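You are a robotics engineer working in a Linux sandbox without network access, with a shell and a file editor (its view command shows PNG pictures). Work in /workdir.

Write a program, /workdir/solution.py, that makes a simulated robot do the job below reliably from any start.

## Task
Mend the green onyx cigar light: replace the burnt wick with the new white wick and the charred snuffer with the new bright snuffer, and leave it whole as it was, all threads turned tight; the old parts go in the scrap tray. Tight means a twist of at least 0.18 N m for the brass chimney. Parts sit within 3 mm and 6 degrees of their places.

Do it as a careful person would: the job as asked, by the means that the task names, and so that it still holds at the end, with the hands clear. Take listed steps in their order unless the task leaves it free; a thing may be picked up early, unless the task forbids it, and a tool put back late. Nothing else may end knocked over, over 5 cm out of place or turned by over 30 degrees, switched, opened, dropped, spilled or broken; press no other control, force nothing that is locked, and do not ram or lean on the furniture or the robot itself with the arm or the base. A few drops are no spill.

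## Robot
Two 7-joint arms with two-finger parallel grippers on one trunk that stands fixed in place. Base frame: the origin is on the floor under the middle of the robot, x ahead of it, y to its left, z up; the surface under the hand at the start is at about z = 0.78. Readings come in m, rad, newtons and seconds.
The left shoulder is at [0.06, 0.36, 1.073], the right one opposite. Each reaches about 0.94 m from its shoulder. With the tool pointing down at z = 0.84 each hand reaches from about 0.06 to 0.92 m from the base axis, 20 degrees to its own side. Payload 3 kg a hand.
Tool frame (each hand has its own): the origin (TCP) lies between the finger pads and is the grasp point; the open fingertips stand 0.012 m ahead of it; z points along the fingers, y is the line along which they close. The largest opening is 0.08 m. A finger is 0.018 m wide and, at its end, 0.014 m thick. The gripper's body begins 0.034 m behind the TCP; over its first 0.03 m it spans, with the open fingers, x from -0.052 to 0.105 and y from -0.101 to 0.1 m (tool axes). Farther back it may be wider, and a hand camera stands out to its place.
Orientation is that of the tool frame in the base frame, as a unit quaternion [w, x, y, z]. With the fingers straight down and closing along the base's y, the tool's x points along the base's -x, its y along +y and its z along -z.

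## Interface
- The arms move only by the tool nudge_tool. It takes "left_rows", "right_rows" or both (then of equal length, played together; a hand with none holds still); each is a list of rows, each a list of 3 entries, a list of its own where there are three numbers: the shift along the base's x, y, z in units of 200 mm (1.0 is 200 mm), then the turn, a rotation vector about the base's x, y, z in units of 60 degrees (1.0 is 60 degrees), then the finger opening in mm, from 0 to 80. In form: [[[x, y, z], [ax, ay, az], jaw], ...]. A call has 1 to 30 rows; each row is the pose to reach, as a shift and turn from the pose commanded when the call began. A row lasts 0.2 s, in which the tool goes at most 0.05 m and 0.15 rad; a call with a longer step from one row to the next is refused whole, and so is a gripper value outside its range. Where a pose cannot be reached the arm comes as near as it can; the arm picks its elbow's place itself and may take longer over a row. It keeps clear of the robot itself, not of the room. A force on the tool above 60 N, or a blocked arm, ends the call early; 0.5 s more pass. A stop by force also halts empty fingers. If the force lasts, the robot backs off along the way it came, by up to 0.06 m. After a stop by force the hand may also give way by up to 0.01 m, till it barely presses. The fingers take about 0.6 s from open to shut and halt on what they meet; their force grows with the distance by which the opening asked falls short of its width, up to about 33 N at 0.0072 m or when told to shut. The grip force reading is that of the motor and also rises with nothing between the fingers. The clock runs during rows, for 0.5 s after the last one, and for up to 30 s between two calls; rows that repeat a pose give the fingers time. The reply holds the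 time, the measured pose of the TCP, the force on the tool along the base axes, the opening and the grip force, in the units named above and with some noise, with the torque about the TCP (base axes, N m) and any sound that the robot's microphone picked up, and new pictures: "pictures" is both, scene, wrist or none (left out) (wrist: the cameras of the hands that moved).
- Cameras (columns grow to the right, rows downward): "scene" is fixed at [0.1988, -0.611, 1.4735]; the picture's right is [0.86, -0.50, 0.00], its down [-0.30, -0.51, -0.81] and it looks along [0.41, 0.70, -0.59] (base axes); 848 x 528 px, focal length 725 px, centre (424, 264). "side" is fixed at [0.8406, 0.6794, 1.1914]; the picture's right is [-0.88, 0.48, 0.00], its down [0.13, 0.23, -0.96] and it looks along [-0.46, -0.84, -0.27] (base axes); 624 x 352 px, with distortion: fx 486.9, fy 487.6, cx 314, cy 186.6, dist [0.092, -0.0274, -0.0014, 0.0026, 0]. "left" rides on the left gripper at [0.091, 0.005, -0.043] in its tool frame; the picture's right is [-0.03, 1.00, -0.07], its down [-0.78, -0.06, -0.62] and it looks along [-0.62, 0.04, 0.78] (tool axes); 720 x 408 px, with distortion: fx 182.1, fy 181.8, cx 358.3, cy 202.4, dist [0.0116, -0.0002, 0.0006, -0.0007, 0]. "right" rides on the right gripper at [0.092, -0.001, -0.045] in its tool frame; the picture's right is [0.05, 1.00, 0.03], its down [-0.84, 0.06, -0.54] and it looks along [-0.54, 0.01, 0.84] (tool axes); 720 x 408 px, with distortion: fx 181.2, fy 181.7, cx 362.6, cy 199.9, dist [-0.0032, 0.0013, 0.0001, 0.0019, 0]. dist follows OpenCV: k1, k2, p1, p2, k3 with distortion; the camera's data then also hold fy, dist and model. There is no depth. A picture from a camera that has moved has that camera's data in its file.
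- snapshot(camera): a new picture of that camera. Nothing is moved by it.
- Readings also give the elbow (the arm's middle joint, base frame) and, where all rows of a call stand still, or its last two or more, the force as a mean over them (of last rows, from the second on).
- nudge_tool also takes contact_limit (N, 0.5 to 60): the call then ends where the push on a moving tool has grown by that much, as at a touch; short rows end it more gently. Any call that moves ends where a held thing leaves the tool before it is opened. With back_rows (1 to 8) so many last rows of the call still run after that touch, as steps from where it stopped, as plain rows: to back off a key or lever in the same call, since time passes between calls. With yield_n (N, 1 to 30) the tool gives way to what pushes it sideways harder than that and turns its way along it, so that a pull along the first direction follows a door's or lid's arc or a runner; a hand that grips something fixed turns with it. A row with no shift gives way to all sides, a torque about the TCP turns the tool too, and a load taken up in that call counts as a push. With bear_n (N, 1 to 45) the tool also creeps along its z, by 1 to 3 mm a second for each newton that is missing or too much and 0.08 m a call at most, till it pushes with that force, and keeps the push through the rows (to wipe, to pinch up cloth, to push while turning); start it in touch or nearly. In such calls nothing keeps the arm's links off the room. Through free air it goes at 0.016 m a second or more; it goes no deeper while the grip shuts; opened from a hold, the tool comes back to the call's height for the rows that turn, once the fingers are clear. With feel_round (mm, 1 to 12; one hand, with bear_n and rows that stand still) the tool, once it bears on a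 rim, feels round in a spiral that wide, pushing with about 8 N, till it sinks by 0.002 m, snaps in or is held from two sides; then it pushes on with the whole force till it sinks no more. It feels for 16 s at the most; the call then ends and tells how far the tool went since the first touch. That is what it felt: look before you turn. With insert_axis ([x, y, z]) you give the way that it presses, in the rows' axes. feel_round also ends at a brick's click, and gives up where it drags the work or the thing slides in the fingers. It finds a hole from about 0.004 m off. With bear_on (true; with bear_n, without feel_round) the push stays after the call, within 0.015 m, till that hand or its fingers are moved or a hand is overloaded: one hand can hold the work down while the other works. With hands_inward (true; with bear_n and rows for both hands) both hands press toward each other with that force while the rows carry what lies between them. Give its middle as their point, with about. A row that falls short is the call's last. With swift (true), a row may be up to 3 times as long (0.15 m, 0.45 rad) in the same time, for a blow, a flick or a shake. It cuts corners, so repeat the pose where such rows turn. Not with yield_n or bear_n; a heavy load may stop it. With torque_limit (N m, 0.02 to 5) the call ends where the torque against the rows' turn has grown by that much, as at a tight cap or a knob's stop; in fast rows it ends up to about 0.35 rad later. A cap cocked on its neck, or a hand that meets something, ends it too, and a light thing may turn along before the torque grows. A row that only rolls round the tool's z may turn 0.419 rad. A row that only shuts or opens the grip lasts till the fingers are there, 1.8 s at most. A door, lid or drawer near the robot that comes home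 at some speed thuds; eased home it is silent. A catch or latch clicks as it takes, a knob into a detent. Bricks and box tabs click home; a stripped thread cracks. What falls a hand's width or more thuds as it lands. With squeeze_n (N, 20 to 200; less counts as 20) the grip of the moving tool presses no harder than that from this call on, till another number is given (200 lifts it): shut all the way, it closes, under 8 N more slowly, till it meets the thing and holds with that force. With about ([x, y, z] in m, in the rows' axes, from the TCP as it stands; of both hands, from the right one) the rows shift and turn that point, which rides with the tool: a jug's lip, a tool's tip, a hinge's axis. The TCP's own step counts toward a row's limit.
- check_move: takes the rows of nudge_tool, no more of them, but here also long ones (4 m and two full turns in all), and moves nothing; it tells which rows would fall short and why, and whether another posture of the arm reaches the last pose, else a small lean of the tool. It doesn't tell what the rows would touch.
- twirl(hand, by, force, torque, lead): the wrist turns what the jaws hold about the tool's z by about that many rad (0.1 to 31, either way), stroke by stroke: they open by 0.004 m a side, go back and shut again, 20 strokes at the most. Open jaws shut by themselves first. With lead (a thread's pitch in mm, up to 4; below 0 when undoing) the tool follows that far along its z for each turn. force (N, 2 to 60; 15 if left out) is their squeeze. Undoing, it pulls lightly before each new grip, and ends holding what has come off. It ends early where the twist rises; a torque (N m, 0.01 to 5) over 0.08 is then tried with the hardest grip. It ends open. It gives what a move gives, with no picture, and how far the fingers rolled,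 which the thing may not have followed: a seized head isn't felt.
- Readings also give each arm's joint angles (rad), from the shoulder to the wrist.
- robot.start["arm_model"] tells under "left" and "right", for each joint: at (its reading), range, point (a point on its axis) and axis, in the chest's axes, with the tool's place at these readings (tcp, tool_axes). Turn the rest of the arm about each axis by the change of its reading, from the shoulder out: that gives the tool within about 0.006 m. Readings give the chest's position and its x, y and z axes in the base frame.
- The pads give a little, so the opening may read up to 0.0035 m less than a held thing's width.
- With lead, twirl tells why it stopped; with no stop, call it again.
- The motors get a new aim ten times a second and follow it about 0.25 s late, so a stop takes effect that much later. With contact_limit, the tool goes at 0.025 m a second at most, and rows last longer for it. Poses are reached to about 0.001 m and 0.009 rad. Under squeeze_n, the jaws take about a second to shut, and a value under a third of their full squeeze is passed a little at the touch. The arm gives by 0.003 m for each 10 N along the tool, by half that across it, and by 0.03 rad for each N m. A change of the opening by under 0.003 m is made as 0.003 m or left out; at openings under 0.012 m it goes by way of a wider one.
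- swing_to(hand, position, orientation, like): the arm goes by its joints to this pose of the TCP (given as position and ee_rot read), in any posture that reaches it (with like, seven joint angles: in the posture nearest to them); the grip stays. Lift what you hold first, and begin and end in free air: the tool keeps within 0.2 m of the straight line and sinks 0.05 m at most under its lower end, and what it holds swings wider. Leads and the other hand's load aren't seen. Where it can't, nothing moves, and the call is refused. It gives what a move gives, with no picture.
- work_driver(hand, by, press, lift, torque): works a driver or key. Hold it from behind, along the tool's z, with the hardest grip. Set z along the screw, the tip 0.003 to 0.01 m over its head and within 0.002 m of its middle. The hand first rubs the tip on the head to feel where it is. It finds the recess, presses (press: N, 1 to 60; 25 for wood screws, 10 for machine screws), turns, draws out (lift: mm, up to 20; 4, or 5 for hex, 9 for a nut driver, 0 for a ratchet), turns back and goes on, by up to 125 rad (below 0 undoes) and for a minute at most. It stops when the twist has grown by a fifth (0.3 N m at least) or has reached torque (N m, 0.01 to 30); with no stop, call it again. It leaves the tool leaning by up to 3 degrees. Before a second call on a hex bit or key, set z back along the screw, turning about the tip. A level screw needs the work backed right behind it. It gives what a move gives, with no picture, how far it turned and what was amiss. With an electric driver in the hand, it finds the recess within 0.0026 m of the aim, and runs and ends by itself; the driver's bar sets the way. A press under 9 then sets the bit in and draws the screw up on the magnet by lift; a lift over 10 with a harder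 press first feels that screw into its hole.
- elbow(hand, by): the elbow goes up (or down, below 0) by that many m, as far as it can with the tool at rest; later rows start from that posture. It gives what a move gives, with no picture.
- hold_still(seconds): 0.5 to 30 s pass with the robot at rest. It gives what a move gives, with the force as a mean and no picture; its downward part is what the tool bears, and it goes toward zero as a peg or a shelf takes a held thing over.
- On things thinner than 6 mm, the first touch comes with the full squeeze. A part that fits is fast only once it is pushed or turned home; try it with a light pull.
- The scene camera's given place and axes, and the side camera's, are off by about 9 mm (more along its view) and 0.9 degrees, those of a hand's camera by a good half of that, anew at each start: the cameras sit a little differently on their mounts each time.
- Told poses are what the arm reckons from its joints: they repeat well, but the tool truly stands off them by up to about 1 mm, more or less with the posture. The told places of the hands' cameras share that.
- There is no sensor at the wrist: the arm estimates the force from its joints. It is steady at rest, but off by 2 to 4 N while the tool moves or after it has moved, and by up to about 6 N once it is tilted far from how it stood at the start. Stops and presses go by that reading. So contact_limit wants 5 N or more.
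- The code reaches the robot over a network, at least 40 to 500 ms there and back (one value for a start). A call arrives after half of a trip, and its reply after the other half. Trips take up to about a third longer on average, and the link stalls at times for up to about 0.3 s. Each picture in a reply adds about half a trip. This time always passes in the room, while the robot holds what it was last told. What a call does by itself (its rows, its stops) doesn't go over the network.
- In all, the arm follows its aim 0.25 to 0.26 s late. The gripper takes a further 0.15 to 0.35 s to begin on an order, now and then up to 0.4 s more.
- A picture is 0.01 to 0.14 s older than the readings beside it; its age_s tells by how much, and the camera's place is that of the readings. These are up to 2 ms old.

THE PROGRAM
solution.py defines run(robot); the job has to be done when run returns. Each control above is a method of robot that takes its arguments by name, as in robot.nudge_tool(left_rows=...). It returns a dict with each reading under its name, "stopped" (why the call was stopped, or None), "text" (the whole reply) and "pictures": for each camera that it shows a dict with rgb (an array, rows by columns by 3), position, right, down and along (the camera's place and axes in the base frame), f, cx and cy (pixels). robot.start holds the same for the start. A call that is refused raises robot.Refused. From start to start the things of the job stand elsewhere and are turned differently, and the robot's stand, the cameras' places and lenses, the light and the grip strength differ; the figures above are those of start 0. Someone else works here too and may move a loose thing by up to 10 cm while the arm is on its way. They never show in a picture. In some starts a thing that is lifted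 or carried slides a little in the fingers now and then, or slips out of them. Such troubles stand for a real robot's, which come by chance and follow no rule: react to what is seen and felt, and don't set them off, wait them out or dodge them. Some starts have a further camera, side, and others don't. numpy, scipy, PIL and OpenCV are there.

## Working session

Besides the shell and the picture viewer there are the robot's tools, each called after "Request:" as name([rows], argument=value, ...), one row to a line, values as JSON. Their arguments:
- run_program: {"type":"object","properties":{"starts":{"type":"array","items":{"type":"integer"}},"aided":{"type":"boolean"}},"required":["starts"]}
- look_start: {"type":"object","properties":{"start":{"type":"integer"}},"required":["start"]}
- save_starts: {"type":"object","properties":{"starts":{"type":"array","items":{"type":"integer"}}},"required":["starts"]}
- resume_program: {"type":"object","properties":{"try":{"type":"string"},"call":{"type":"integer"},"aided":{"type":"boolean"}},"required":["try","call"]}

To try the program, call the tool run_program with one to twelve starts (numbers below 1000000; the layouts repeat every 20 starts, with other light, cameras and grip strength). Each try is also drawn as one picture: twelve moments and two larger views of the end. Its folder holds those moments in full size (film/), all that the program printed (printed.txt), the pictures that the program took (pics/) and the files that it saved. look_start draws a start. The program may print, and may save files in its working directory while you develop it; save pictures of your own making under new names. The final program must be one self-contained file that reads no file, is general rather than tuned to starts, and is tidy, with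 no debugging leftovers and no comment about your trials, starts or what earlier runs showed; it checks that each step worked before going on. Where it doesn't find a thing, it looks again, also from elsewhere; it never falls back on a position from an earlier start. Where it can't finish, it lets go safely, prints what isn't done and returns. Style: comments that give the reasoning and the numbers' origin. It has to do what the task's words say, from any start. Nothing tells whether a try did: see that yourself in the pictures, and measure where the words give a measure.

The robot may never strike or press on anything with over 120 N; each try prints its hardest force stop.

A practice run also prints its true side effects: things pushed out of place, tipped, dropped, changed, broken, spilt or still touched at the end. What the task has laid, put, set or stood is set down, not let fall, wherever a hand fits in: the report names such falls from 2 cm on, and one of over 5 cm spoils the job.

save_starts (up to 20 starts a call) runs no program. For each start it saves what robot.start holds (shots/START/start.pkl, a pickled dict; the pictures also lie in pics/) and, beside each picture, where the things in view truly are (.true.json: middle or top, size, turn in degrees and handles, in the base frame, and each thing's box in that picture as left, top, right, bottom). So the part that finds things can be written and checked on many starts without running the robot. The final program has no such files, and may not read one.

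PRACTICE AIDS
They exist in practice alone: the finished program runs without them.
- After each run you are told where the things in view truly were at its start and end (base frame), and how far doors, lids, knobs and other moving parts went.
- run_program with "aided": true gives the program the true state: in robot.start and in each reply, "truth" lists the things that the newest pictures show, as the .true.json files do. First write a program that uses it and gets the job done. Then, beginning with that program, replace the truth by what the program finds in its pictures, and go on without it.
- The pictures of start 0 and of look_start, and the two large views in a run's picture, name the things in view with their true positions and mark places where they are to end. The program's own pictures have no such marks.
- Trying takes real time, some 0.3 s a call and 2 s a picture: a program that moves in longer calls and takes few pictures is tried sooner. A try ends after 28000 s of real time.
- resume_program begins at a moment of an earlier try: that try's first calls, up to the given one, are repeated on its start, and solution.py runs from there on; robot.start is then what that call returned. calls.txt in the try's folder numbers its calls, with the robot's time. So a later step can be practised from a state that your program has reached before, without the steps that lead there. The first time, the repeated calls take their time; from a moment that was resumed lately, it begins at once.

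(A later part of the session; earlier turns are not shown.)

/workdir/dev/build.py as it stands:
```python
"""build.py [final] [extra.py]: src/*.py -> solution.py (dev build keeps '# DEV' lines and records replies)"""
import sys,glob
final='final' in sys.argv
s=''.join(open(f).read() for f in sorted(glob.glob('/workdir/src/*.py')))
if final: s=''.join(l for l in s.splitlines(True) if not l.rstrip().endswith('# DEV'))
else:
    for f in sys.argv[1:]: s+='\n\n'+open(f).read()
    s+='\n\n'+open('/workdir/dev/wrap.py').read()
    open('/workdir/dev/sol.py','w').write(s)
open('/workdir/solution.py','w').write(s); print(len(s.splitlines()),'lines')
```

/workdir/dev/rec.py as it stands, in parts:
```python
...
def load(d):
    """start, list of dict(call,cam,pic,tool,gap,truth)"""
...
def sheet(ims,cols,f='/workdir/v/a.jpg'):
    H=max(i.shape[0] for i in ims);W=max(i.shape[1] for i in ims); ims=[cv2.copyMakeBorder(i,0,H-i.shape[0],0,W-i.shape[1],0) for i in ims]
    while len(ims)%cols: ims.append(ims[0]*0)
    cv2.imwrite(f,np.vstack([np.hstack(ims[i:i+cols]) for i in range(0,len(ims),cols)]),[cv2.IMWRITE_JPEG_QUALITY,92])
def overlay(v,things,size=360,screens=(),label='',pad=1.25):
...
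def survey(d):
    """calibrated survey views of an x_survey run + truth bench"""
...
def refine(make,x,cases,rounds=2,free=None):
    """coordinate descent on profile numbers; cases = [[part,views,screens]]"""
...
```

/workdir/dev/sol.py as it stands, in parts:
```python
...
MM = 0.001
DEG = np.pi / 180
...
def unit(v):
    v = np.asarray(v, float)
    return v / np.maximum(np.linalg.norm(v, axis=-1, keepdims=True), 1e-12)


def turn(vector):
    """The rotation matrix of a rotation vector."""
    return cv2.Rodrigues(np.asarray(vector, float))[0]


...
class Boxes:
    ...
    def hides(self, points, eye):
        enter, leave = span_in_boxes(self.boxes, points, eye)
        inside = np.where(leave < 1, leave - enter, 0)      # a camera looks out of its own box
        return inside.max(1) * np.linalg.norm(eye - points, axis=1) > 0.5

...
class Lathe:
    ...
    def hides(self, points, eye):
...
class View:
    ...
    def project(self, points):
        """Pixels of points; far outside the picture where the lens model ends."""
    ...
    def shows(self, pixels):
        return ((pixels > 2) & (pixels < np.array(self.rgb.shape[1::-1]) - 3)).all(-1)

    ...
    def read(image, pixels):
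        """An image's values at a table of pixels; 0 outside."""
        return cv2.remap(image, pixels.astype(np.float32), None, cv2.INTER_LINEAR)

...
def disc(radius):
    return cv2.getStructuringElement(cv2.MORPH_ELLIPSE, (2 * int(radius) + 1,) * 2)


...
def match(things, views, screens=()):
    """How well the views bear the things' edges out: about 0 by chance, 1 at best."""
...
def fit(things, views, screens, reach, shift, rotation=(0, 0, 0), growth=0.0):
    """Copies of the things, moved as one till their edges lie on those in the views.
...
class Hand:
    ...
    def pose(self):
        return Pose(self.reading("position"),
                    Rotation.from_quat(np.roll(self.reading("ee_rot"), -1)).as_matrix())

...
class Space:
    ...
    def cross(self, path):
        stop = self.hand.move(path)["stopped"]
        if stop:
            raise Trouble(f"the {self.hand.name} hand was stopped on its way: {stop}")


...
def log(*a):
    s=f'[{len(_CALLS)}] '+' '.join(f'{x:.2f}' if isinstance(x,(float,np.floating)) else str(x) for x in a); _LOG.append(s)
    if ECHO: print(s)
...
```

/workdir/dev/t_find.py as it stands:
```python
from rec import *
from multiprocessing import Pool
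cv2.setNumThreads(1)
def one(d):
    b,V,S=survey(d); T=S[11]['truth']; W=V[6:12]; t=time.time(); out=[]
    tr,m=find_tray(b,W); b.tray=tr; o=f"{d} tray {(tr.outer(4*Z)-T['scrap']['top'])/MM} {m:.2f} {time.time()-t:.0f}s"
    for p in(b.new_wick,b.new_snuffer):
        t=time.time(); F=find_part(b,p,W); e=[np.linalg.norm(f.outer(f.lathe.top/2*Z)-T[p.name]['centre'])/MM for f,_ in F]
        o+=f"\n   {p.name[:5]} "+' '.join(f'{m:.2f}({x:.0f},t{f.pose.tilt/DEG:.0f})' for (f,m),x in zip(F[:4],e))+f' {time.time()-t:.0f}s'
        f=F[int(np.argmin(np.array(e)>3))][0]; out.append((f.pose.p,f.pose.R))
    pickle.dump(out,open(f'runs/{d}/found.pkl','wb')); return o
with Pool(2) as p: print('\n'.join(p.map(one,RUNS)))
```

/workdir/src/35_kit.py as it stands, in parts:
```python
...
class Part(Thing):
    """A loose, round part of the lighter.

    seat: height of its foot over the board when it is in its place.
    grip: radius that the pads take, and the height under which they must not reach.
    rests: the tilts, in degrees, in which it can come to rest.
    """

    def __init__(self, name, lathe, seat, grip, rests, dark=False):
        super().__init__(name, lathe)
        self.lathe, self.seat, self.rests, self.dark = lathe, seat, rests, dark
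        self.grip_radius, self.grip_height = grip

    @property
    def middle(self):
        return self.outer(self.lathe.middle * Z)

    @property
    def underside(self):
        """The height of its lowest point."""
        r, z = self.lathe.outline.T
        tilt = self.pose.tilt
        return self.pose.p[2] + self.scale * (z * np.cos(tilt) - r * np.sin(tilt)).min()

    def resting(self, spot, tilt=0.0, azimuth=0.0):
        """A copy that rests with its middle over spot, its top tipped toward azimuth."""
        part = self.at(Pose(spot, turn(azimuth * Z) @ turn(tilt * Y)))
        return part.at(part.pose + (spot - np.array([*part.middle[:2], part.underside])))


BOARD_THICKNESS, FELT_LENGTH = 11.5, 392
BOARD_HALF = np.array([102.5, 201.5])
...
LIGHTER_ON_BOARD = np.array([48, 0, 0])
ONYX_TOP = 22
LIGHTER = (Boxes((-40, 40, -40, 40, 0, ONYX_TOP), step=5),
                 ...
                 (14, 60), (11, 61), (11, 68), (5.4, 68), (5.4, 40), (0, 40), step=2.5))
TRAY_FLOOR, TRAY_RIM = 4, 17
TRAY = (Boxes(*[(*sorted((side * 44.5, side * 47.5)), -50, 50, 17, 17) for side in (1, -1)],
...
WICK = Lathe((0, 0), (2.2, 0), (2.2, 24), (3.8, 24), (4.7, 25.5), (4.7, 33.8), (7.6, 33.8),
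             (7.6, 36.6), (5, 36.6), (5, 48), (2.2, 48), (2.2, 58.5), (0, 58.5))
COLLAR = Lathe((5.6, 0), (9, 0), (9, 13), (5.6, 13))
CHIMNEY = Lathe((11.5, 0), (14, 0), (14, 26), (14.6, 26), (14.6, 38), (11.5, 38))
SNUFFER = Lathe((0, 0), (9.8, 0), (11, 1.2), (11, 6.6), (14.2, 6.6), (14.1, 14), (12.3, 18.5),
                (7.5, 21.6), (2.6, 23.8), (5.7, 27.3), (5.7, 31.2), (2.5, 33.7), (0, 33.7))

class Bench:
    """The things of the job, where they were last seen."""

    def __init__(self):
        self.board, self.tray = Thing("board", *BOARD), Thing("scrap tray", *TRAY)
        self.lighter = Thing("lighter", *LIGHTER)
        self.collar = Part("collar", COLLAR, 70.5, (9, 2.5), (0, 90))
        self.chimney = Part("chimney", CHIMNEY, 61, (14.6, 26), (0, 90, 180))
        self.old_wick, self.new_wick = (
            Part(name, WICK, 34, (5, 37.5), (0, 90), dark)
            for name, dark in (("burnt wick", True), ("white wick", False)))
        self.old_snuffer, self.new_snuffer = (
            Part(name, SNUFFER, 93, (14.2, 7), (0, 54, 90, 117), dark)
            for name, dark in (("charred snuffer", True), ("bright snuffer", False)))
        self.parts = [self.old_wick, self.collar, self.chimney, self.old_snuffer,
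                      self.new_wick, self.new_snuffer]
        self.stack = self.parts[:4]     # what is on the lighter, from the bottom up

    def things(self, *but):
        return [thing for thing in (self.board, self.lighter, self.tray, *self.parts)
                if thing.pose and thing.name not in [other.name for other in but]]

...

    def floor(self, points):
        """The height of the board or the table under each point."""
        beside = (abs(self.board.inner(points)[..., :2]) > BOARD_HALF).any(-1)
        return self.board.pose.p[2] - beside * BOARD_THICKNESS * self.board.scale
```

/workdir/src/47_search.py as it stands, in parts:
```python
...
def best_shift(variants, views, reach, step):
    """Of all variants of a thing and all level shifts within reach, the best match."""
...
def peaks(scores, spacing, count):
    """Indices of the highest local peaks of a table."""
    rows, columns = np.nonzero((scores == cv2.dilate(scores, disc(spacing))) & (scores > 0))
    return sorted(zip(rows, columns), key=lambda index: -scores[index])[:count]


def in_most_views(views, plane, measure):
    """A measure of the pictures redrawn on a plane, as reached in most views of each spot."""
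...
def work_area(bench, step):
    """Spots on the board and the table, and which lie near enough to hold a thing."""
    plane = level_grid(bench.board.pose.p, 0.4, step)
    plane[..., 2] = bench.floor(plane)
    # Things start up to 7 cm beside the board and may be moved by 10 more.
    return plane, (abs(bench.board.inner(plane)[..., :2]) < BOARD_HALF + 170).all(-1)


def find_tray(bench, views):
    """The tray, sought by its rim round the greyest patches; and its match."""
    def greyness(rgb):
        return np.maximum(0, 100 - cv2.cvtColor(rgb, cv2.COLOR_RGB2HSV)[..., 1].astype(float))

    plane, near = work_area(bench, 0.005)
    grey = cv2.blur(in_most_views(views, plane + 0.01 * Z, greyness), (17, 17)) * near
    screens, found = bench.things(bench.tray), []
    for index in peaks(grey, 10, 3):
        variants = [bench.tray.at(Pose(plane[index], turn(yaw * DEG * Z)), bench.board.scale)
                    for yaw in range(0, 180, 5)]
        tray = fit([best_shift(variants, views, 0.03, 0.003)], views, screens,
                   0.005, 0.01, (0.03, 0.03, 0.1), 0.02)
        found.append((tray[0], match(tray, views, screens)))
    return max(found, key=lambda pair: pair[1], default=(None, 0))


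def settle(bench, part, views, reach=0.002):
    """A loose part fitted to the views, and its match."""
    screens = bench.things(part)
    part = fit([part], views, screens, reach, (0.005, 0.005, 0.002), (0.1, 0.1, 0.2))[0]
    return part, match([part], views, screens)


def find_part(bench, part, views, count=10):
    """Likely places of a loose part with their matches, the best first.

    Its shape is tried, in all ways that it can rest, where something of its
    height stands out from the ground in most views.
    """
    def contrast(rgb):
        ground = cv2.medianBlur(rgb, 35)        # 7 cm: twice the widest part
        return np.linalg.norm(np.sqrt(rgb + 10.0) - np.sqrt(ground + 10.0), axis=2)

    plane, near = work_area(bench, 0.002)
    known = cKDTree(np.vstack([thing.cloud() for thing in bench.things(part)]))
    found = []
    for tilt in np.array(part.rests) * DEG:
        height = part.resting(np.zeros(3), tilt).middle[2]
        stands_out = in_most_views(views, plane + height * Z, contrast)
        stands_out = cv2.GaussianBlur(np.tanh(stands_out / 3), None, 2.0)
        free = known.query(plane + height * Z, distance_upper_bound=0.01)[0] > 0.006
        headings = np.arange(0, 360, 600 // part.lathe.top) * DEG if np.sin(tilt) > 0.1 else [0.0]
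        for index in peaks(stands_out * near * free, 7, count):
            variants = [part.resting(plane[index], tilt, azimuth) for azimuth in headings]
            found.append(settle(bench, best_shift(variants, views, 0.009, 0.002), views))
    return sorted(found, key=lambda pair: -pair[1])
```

View /workdir/v/a.jpg

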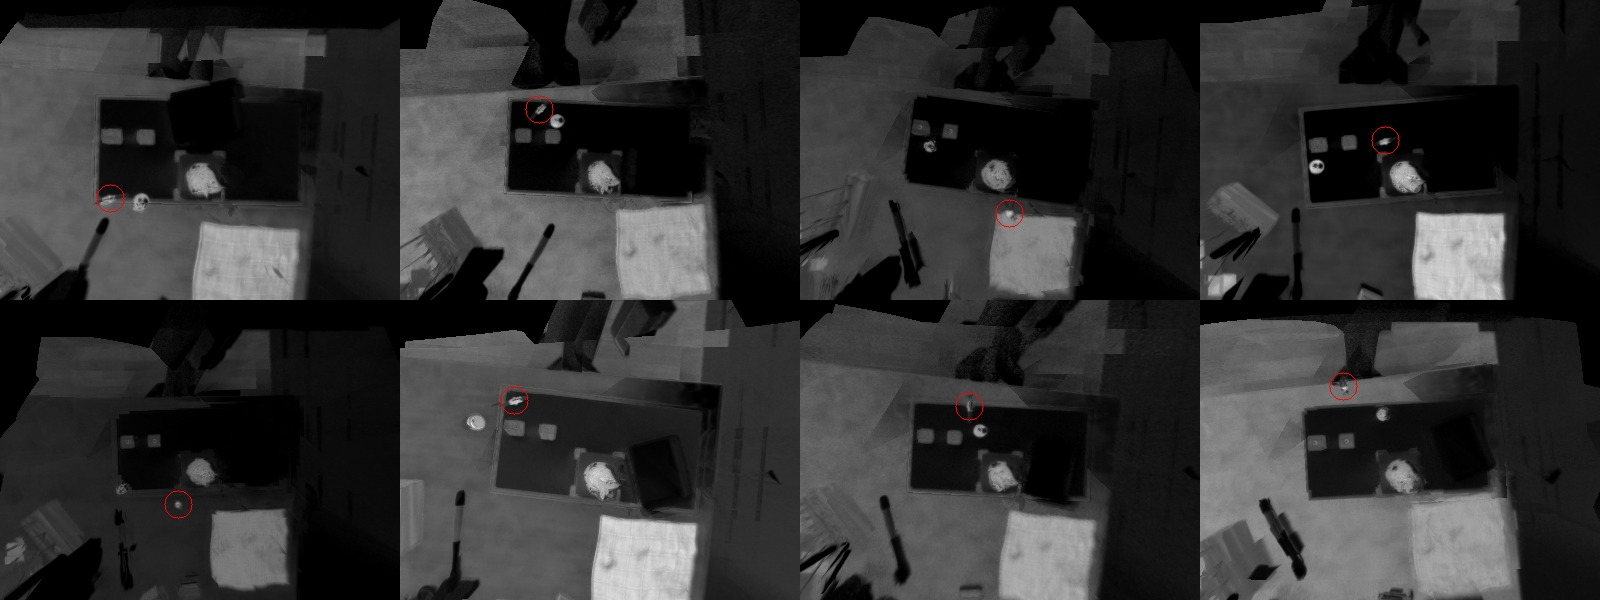

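```bash
cd /workdir && python3 - <<'E'
s=open('src/47_search.py').read()
a=s.index("def find_part")
s=s[:a]+'''def blobs(table, radius):
    """How much a table falls off to all sides of each cell; ridges and steps give nothing."""
    smooth = cv2.GaussianBlur(table, None, 0.7 * radius)
    xx, yy, xy = (cv2.Sobel(smooth, -1, *order) for order in ((2, 0), (0, 2), (1, 1)))
    return -(xx + yy) / 2 - np.hypot((xx - yy) / 2, xy)


def find_part(bench, part, views, count=5):
    """Likely places of a loose part with their matches, the best first.

    Its shape is tried, in all ways that it can rest, where a blob at its height
    stands out from the ground in most views, by the part's tone or by any.
    """
    def tone(rgb):
        return cv2.morphologyEx((np.log(rgb + 15.0) @ part.tone).astype("f4"),
                                cv2.MORPH_TOPHAT, disc(12))

    def contrast(rgb):
        ground = cv2.medianBlur(rgb, 35)        # 7 cm: twice the widest part
        return np.linalg.norm(np.sqrt(rgb + 10.0) - np.sqrt(ground + 10.0), axis=2)

    step = 0.002
    plane, near = work_area(bench, step)
    found = []
    for tilt in np.array(part.rests) * DEG:
        lift = part.resting(np.zeros(3), tilt).middle
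        spots = []
        for cue in (tone, contrast):
            table = blobs(in_most_views(views, plane + lift, cue), part.lathe.radius * MM / step)
            tops = np.array([plane[index] for index in peaks(table * near, 5, 60)]).reshape(-1, 3)
            covered = np.any([thing.hides(tops + lift, plane[0, 0] + 100 * Z)
                              for thing in bench.things(part)], 0)
            spots += [spot for spot in tops[~covered][:count]
                      if all(np.linalg.norm(spot - other) > 0.006 for other in spots)]
        # Headings so close that the part's ends move by under 6 mm from one to the next.
        headings = np.arange(0, 360, 600 // part.lathe.top) * DEG if np.sin(tilt) > 0.1 else [0.0]
        for spot in spots:
            variants = [part.resting(spot, tilt, azimuth) for azimuth in headings]
            found.append(settle(bench, best_shift(variants, views, 0.011, step), views))
    return sorted(found, key=lambda pair: -pair[1])
'''
open('src/47_search.py','w').write(s)
s=open('src/35_kit.py').read()
s=s.replace("rests, dark=False)","rests, tone)").replace("self.dark = lathe, seat, rests, dark","self.tone = lathe, seat, rests, tone")
s=s.replace("can come to rest.\n","can come to rest.\n    tone: weights on the logarithms of red, green and blue that make it stand out.\n")
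a=s.index("        self.collar = Part"); b=s.index("        self.parts =")
s=s[:a]+'''        self.collar = Part("collar", COLLAR, 70.5, (9, 2.5), (0, 90), STEEL)
        self.chimney = Part("chimney", CHIMNEY, 61, (14.6, 26), (0, 90, 180), BRASS)
        self.old_wick, self.new_wick = (
            Part(name, WICK, 34, (5, 37.6), (0, 90), tone)
            for name, tone in (("burnt wick", SOOT), ("white wick", BRASS)))
        self.old_snuffer, self.new_snuffer = (
            Part(name, SNUFFER, 92.6, (14.2, 7.5), (0, 54, 90, 117), tone)
            for name, tone in (("charred snuffer", SOOT), ("bright snuffer", BRASS)))
'''+s[b:]
s=s.replace("\n\n\nclass Bench","\nBRASS, SOOT, STEEL = (0.5, 0.5, -1), (-0.3, -0.7, 0), (0, 0, 1)\n\n\nclass Bench")
open('src/35_kit.py','w').write(s)
E
python3 dev/build.py; dev/py dev/t_find.py
```

```text
1051 lines
016_start0 tray [0.59 0.89 0.47] 0.84 2s
   white 0.48(1,t90) 0.34(78,t81) 0.29(66,t80) 0.28(182,t93) 7s
   brigh 0.56(1,t3) 0.56(1,t3) 0.47(5,t51) 0.47(12,t122) 15s
016_start1 tray [-0.58  1.37 -2.31] 0.81 2s
   white 0.46(1,t90) 0.36(254,t92) 0.32(189,t3) 0.31(265,t89) 7s
   brigh 0.65(1,t1) 0.65(1,t1) 0.48(6,t59) 0.48(6,t62) 13s
016_start2 tray [-0.12  0.01  0.66] 0.79 2s
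   white 0.32(2,t1) 0.32(249,t86) 0.31(152,t86) 0.30(246,t91) 7s
   brigh 0.70(3,t3) 0.60(7,t50) 0.60(7,t50) 0.45(9,t89) 14s
016_start5 tray [ 0.06  3.51 -4.59] 0.83 2s
   white 0.48(1,t90) 0.37(135,t90) 0.36(209,t84) 0.33(176,t88) 7s
   brigh 0.75(2,t5) 0.75(2,t5) 0.65(4,t49) 0.64(4,t52) 15s
016_start7 tray [ 0.39  1.94 -2.15] 0.84 2s
   white 0.38(186,t89) 0.32(103,t83) 0.30(254,t91) 0.29(89,t91) 7s
   brigh 0.55(1,t1) 0.55(1,t1) 0.45(6,t54) 0.40(8,t119) 14s
016_start12 tray [-0.67  0.89 -0.4 ] 0.81 2s
   white 0.52(1,t89) 0.32(347,t88) 0.30(249,t93) 0.28(59,t3) 7s
   brigh 0.76(1,t119) 0.76(1,t119) 0.69(12,t52) 0.68(12,t52) 14s
016_start13 tray [ 2.25  1.04 -2.77] 0.80 2s
   white 0.46(2,t89) 0.34(317,t89) 0.34(261,t89) 0.32(154,t94) 7s
   brigh 0.62(1,t2) 0.62(1,t2) 0.48(5,t55) 0.48(5,t55) 13s
016_start19 tray [-0.29 -0.07  0.95] 0.80 2s
   white 0.42(3,t1) 0.35(36,t97) 0.34(317,t94) 0.32(75,t85) 7s
   brigh 0.67(1,t5) 0.54(6,t54) 0.48(7,t122) 0.46(7,t90) 14s
```

```bash
cd /workdir && python3 - <<'E'
s=open('src/47_search.py').read()
a=s.index("def settle"); b=s.index("def blobs")
s=s[:a]+'''def tone_step(part, views):
    """By how much the part's middle has more of its tone than the ground round it."""
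    steps = []
    for view in views:
        sight = unit(part.middle - view.pose.p)
        ring = np.array([turn(sight * angle * DEG) @ unit(np.cross(sight, X))
                         for angle in range(0, 360, 20)]) * part.scale
        pixels = view.project(part.middle + [0.6 * part.grip_radius * ring,
                                             (part.lathe.radius + 9) * ring])
        if view.shows(pixels).all():
            inner, outer = np.median(np.log(view.read(view.rgb, pixels) + 15.0) @ part.tone, 1)
            steps.append(inner - outer)
    return float(np.median(steps)) if steps else 0.0


def likeness(bench, part, views):
    """The match of a part's edges, raised or lowered by up to 0.25 for its tone."""
    return match([part], views, bench.things(part)) + 0.25 * np.tanh(tone_step(part, views) / 0.5)


def settle(bench, part, views):
    """A loose part fitted to the views, and its likeness."""
    tipping = 0.1 if np.sin(part.pose.tilt) > 0.2 else 0.01       # what stands, stands straight
    part = fit([part], views, bench.things(part), 0.002,
               (0.005, 0.005, 0.001), (tipping, tipping, 0.2))[0]
    return part, likeness(bench, part, views)


def try_rest(bench, part, spot, tilt, views):
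    """The part as it best rests with this tilt near a spot, and its likeness."""
    # Headings so close that the part's ends move by under 6 mm from one to the next.
    headings = np.arange(0, 360, 600 // part.lathe.top) * DEG if np.sin(tilt) > 0.1 else [0.0]
    variants = [part.resting(spot, tilt, azimuth) for azimuth in headings]
    return settle(bench, best_shift(variants, views, 0.011, 0.002), views)


'''+s[b:]
a=s.index("        # Headings so close",s.index("def find_part")); b=s.index("    return sorted(found")
s=s[:a]+"        found += [try_rest(bench, part, spot, tilt, views) for spot in spots]\n"+s[b:]
s=s.replace("with their matches, the best first","with their likenesses, the best first")
s=s.replace("0.005, 0.01, (0.03, 0.03, 0.1), 0.02)","0.005, (0.01, 0.01, 0.0001), (0, 0, 0.1))")
open('src/47_search.py','w').write(s)
s=open('src/35_kit.py').read()
a=s.index("    def floor(")
s=s[:a]+'''    def floor(self, points):
        """The height of what lies under each point: table, board, tray or onyx."""
        heights = np.full(np.shape(points)[:-1], self.board.outer(-BOARD_THICKNESS * Z)[2])
        for thing, half, top in ((self.board, BOARD_HALF, 0), (self.tray, TRAY_HALF, TRAY_FLOOR),
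                                 (self.lighter, ONYX_HALF, ONYX_TOP)):
            if thing.pose:
                over = (abs(thing.inner(points)[..., :2]) <= half).all(-1)
                heights = np.where(over, thing.outer(top * Z)[2], heights)
        return heights
'''
s=s.replace("ONYX_TOP = 22","ONYX_HALF, ONYX_TOP = 40, 22").replace("TRAY_FLOOR, TRAY_RIM = 4, 17","TRAY_HALF, TRAY_FLOOR = np.array([44.5, 59.5]), 4")
open('src/35_kit.py','w').write(s)
s=open('dev/t_find.py').read()
s=s.replace("for p in(b.new_wick,b.new_snuffer)","for p in(b.new_snuffer,b.new_wick)").replace("        f=F[int","        p.pose=F[0][0].pose; f=F[int").replace("zip(F[:4],e)","zip(F[:4],e)")
open('dev/t_find.py','w').write(s)
E
python3 dev/build.py; dev/py dev/t_find.py
```

```text
1081 lines
016_start0 tray [0.5  1.09 0.27] 0.84 2s
   brigh 0.72(1,t0) 0.72(1,t0) 0.64(6,t50) 0.63(6,t52) 15s
   white 0.64(1,t90) 0.45(38,t92) 0.39(369,t87) 0.34(188,t90) 7s
016_start1 tray [-1.41 -0.05  0.72] 0.79 2s
   brigh 0.88(1,t0) 0.88(1,t0) 0.70(6,t57) 0.69(6,t56) 14s
   white 0.69(1,t90) 0.31(358,t92) 0.27(262,t84) 0.27(315,t90) 7s
016_start2 tray [-0.12 -0.2   1.08] 0.78 2s
   brigh 0.90(2,t0) 0.80(7,t50) 0.80(7,t50) 0.66(8,t117) 14s
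   white 0.46(2,t0) 0.31(247,t92) 0.30(142,t84) 0.29(211,t0) 8s
016_start5 tray [-1.02 -0.11 -0.18] 0.82 2s
   brigh 0.99(2,t0) 0.99(2,t0) 0.87(4,t53) 0.87(4,t50) 14s
   white 0.72(1,t90) 0.34(131,t83) 0.34(106,t89) 0.34(148,t0) 8s
016_start7 tray [-0.56 -1.71  0.52] 0.83 2s
   brigh 0.71(1,t0) 0.71(1,t0) 0.59(6,t54) 0.53(7,t119) 15s
   white 0.46(0,t0) 0.37(57,t95) 0.37(185,t88) 0.34(241,t89) 7s
016_start12 tray [-0.78  0.53  0.19] 0.79 2s
   brigh 0.94(1,t119) 0.94(1,t119) 0.88(12,t52) 0.87(12,t52) 15s
   white 0.75(1,t89) 0.31(247,t89) 0.31(59,t0) 0.29(334,t92) 8s
016_start13 tray [ 0.68 -1.06  0.58] 0.79 2s
   brigh 0.84(1,t0) 0.84(1,t0) 0.70(5,t53) 0.70(5,t53) 13s
   white 0.55(1,t89) 0.30(154,t88) 0.30(236,t94) 0.26(216,t84) 7s
016_start19 tray [-0.25 -0.24  1.14] 0.80 2s
   brigh 0.88(1,t0) 0.75(6,t54) 0.71(8,t122) 0.68(7,t90) 15s
   white 0.58(2,t0) 0.33(36,t97) 0.33(95,t0) 0.29(314,t91) 7s
```

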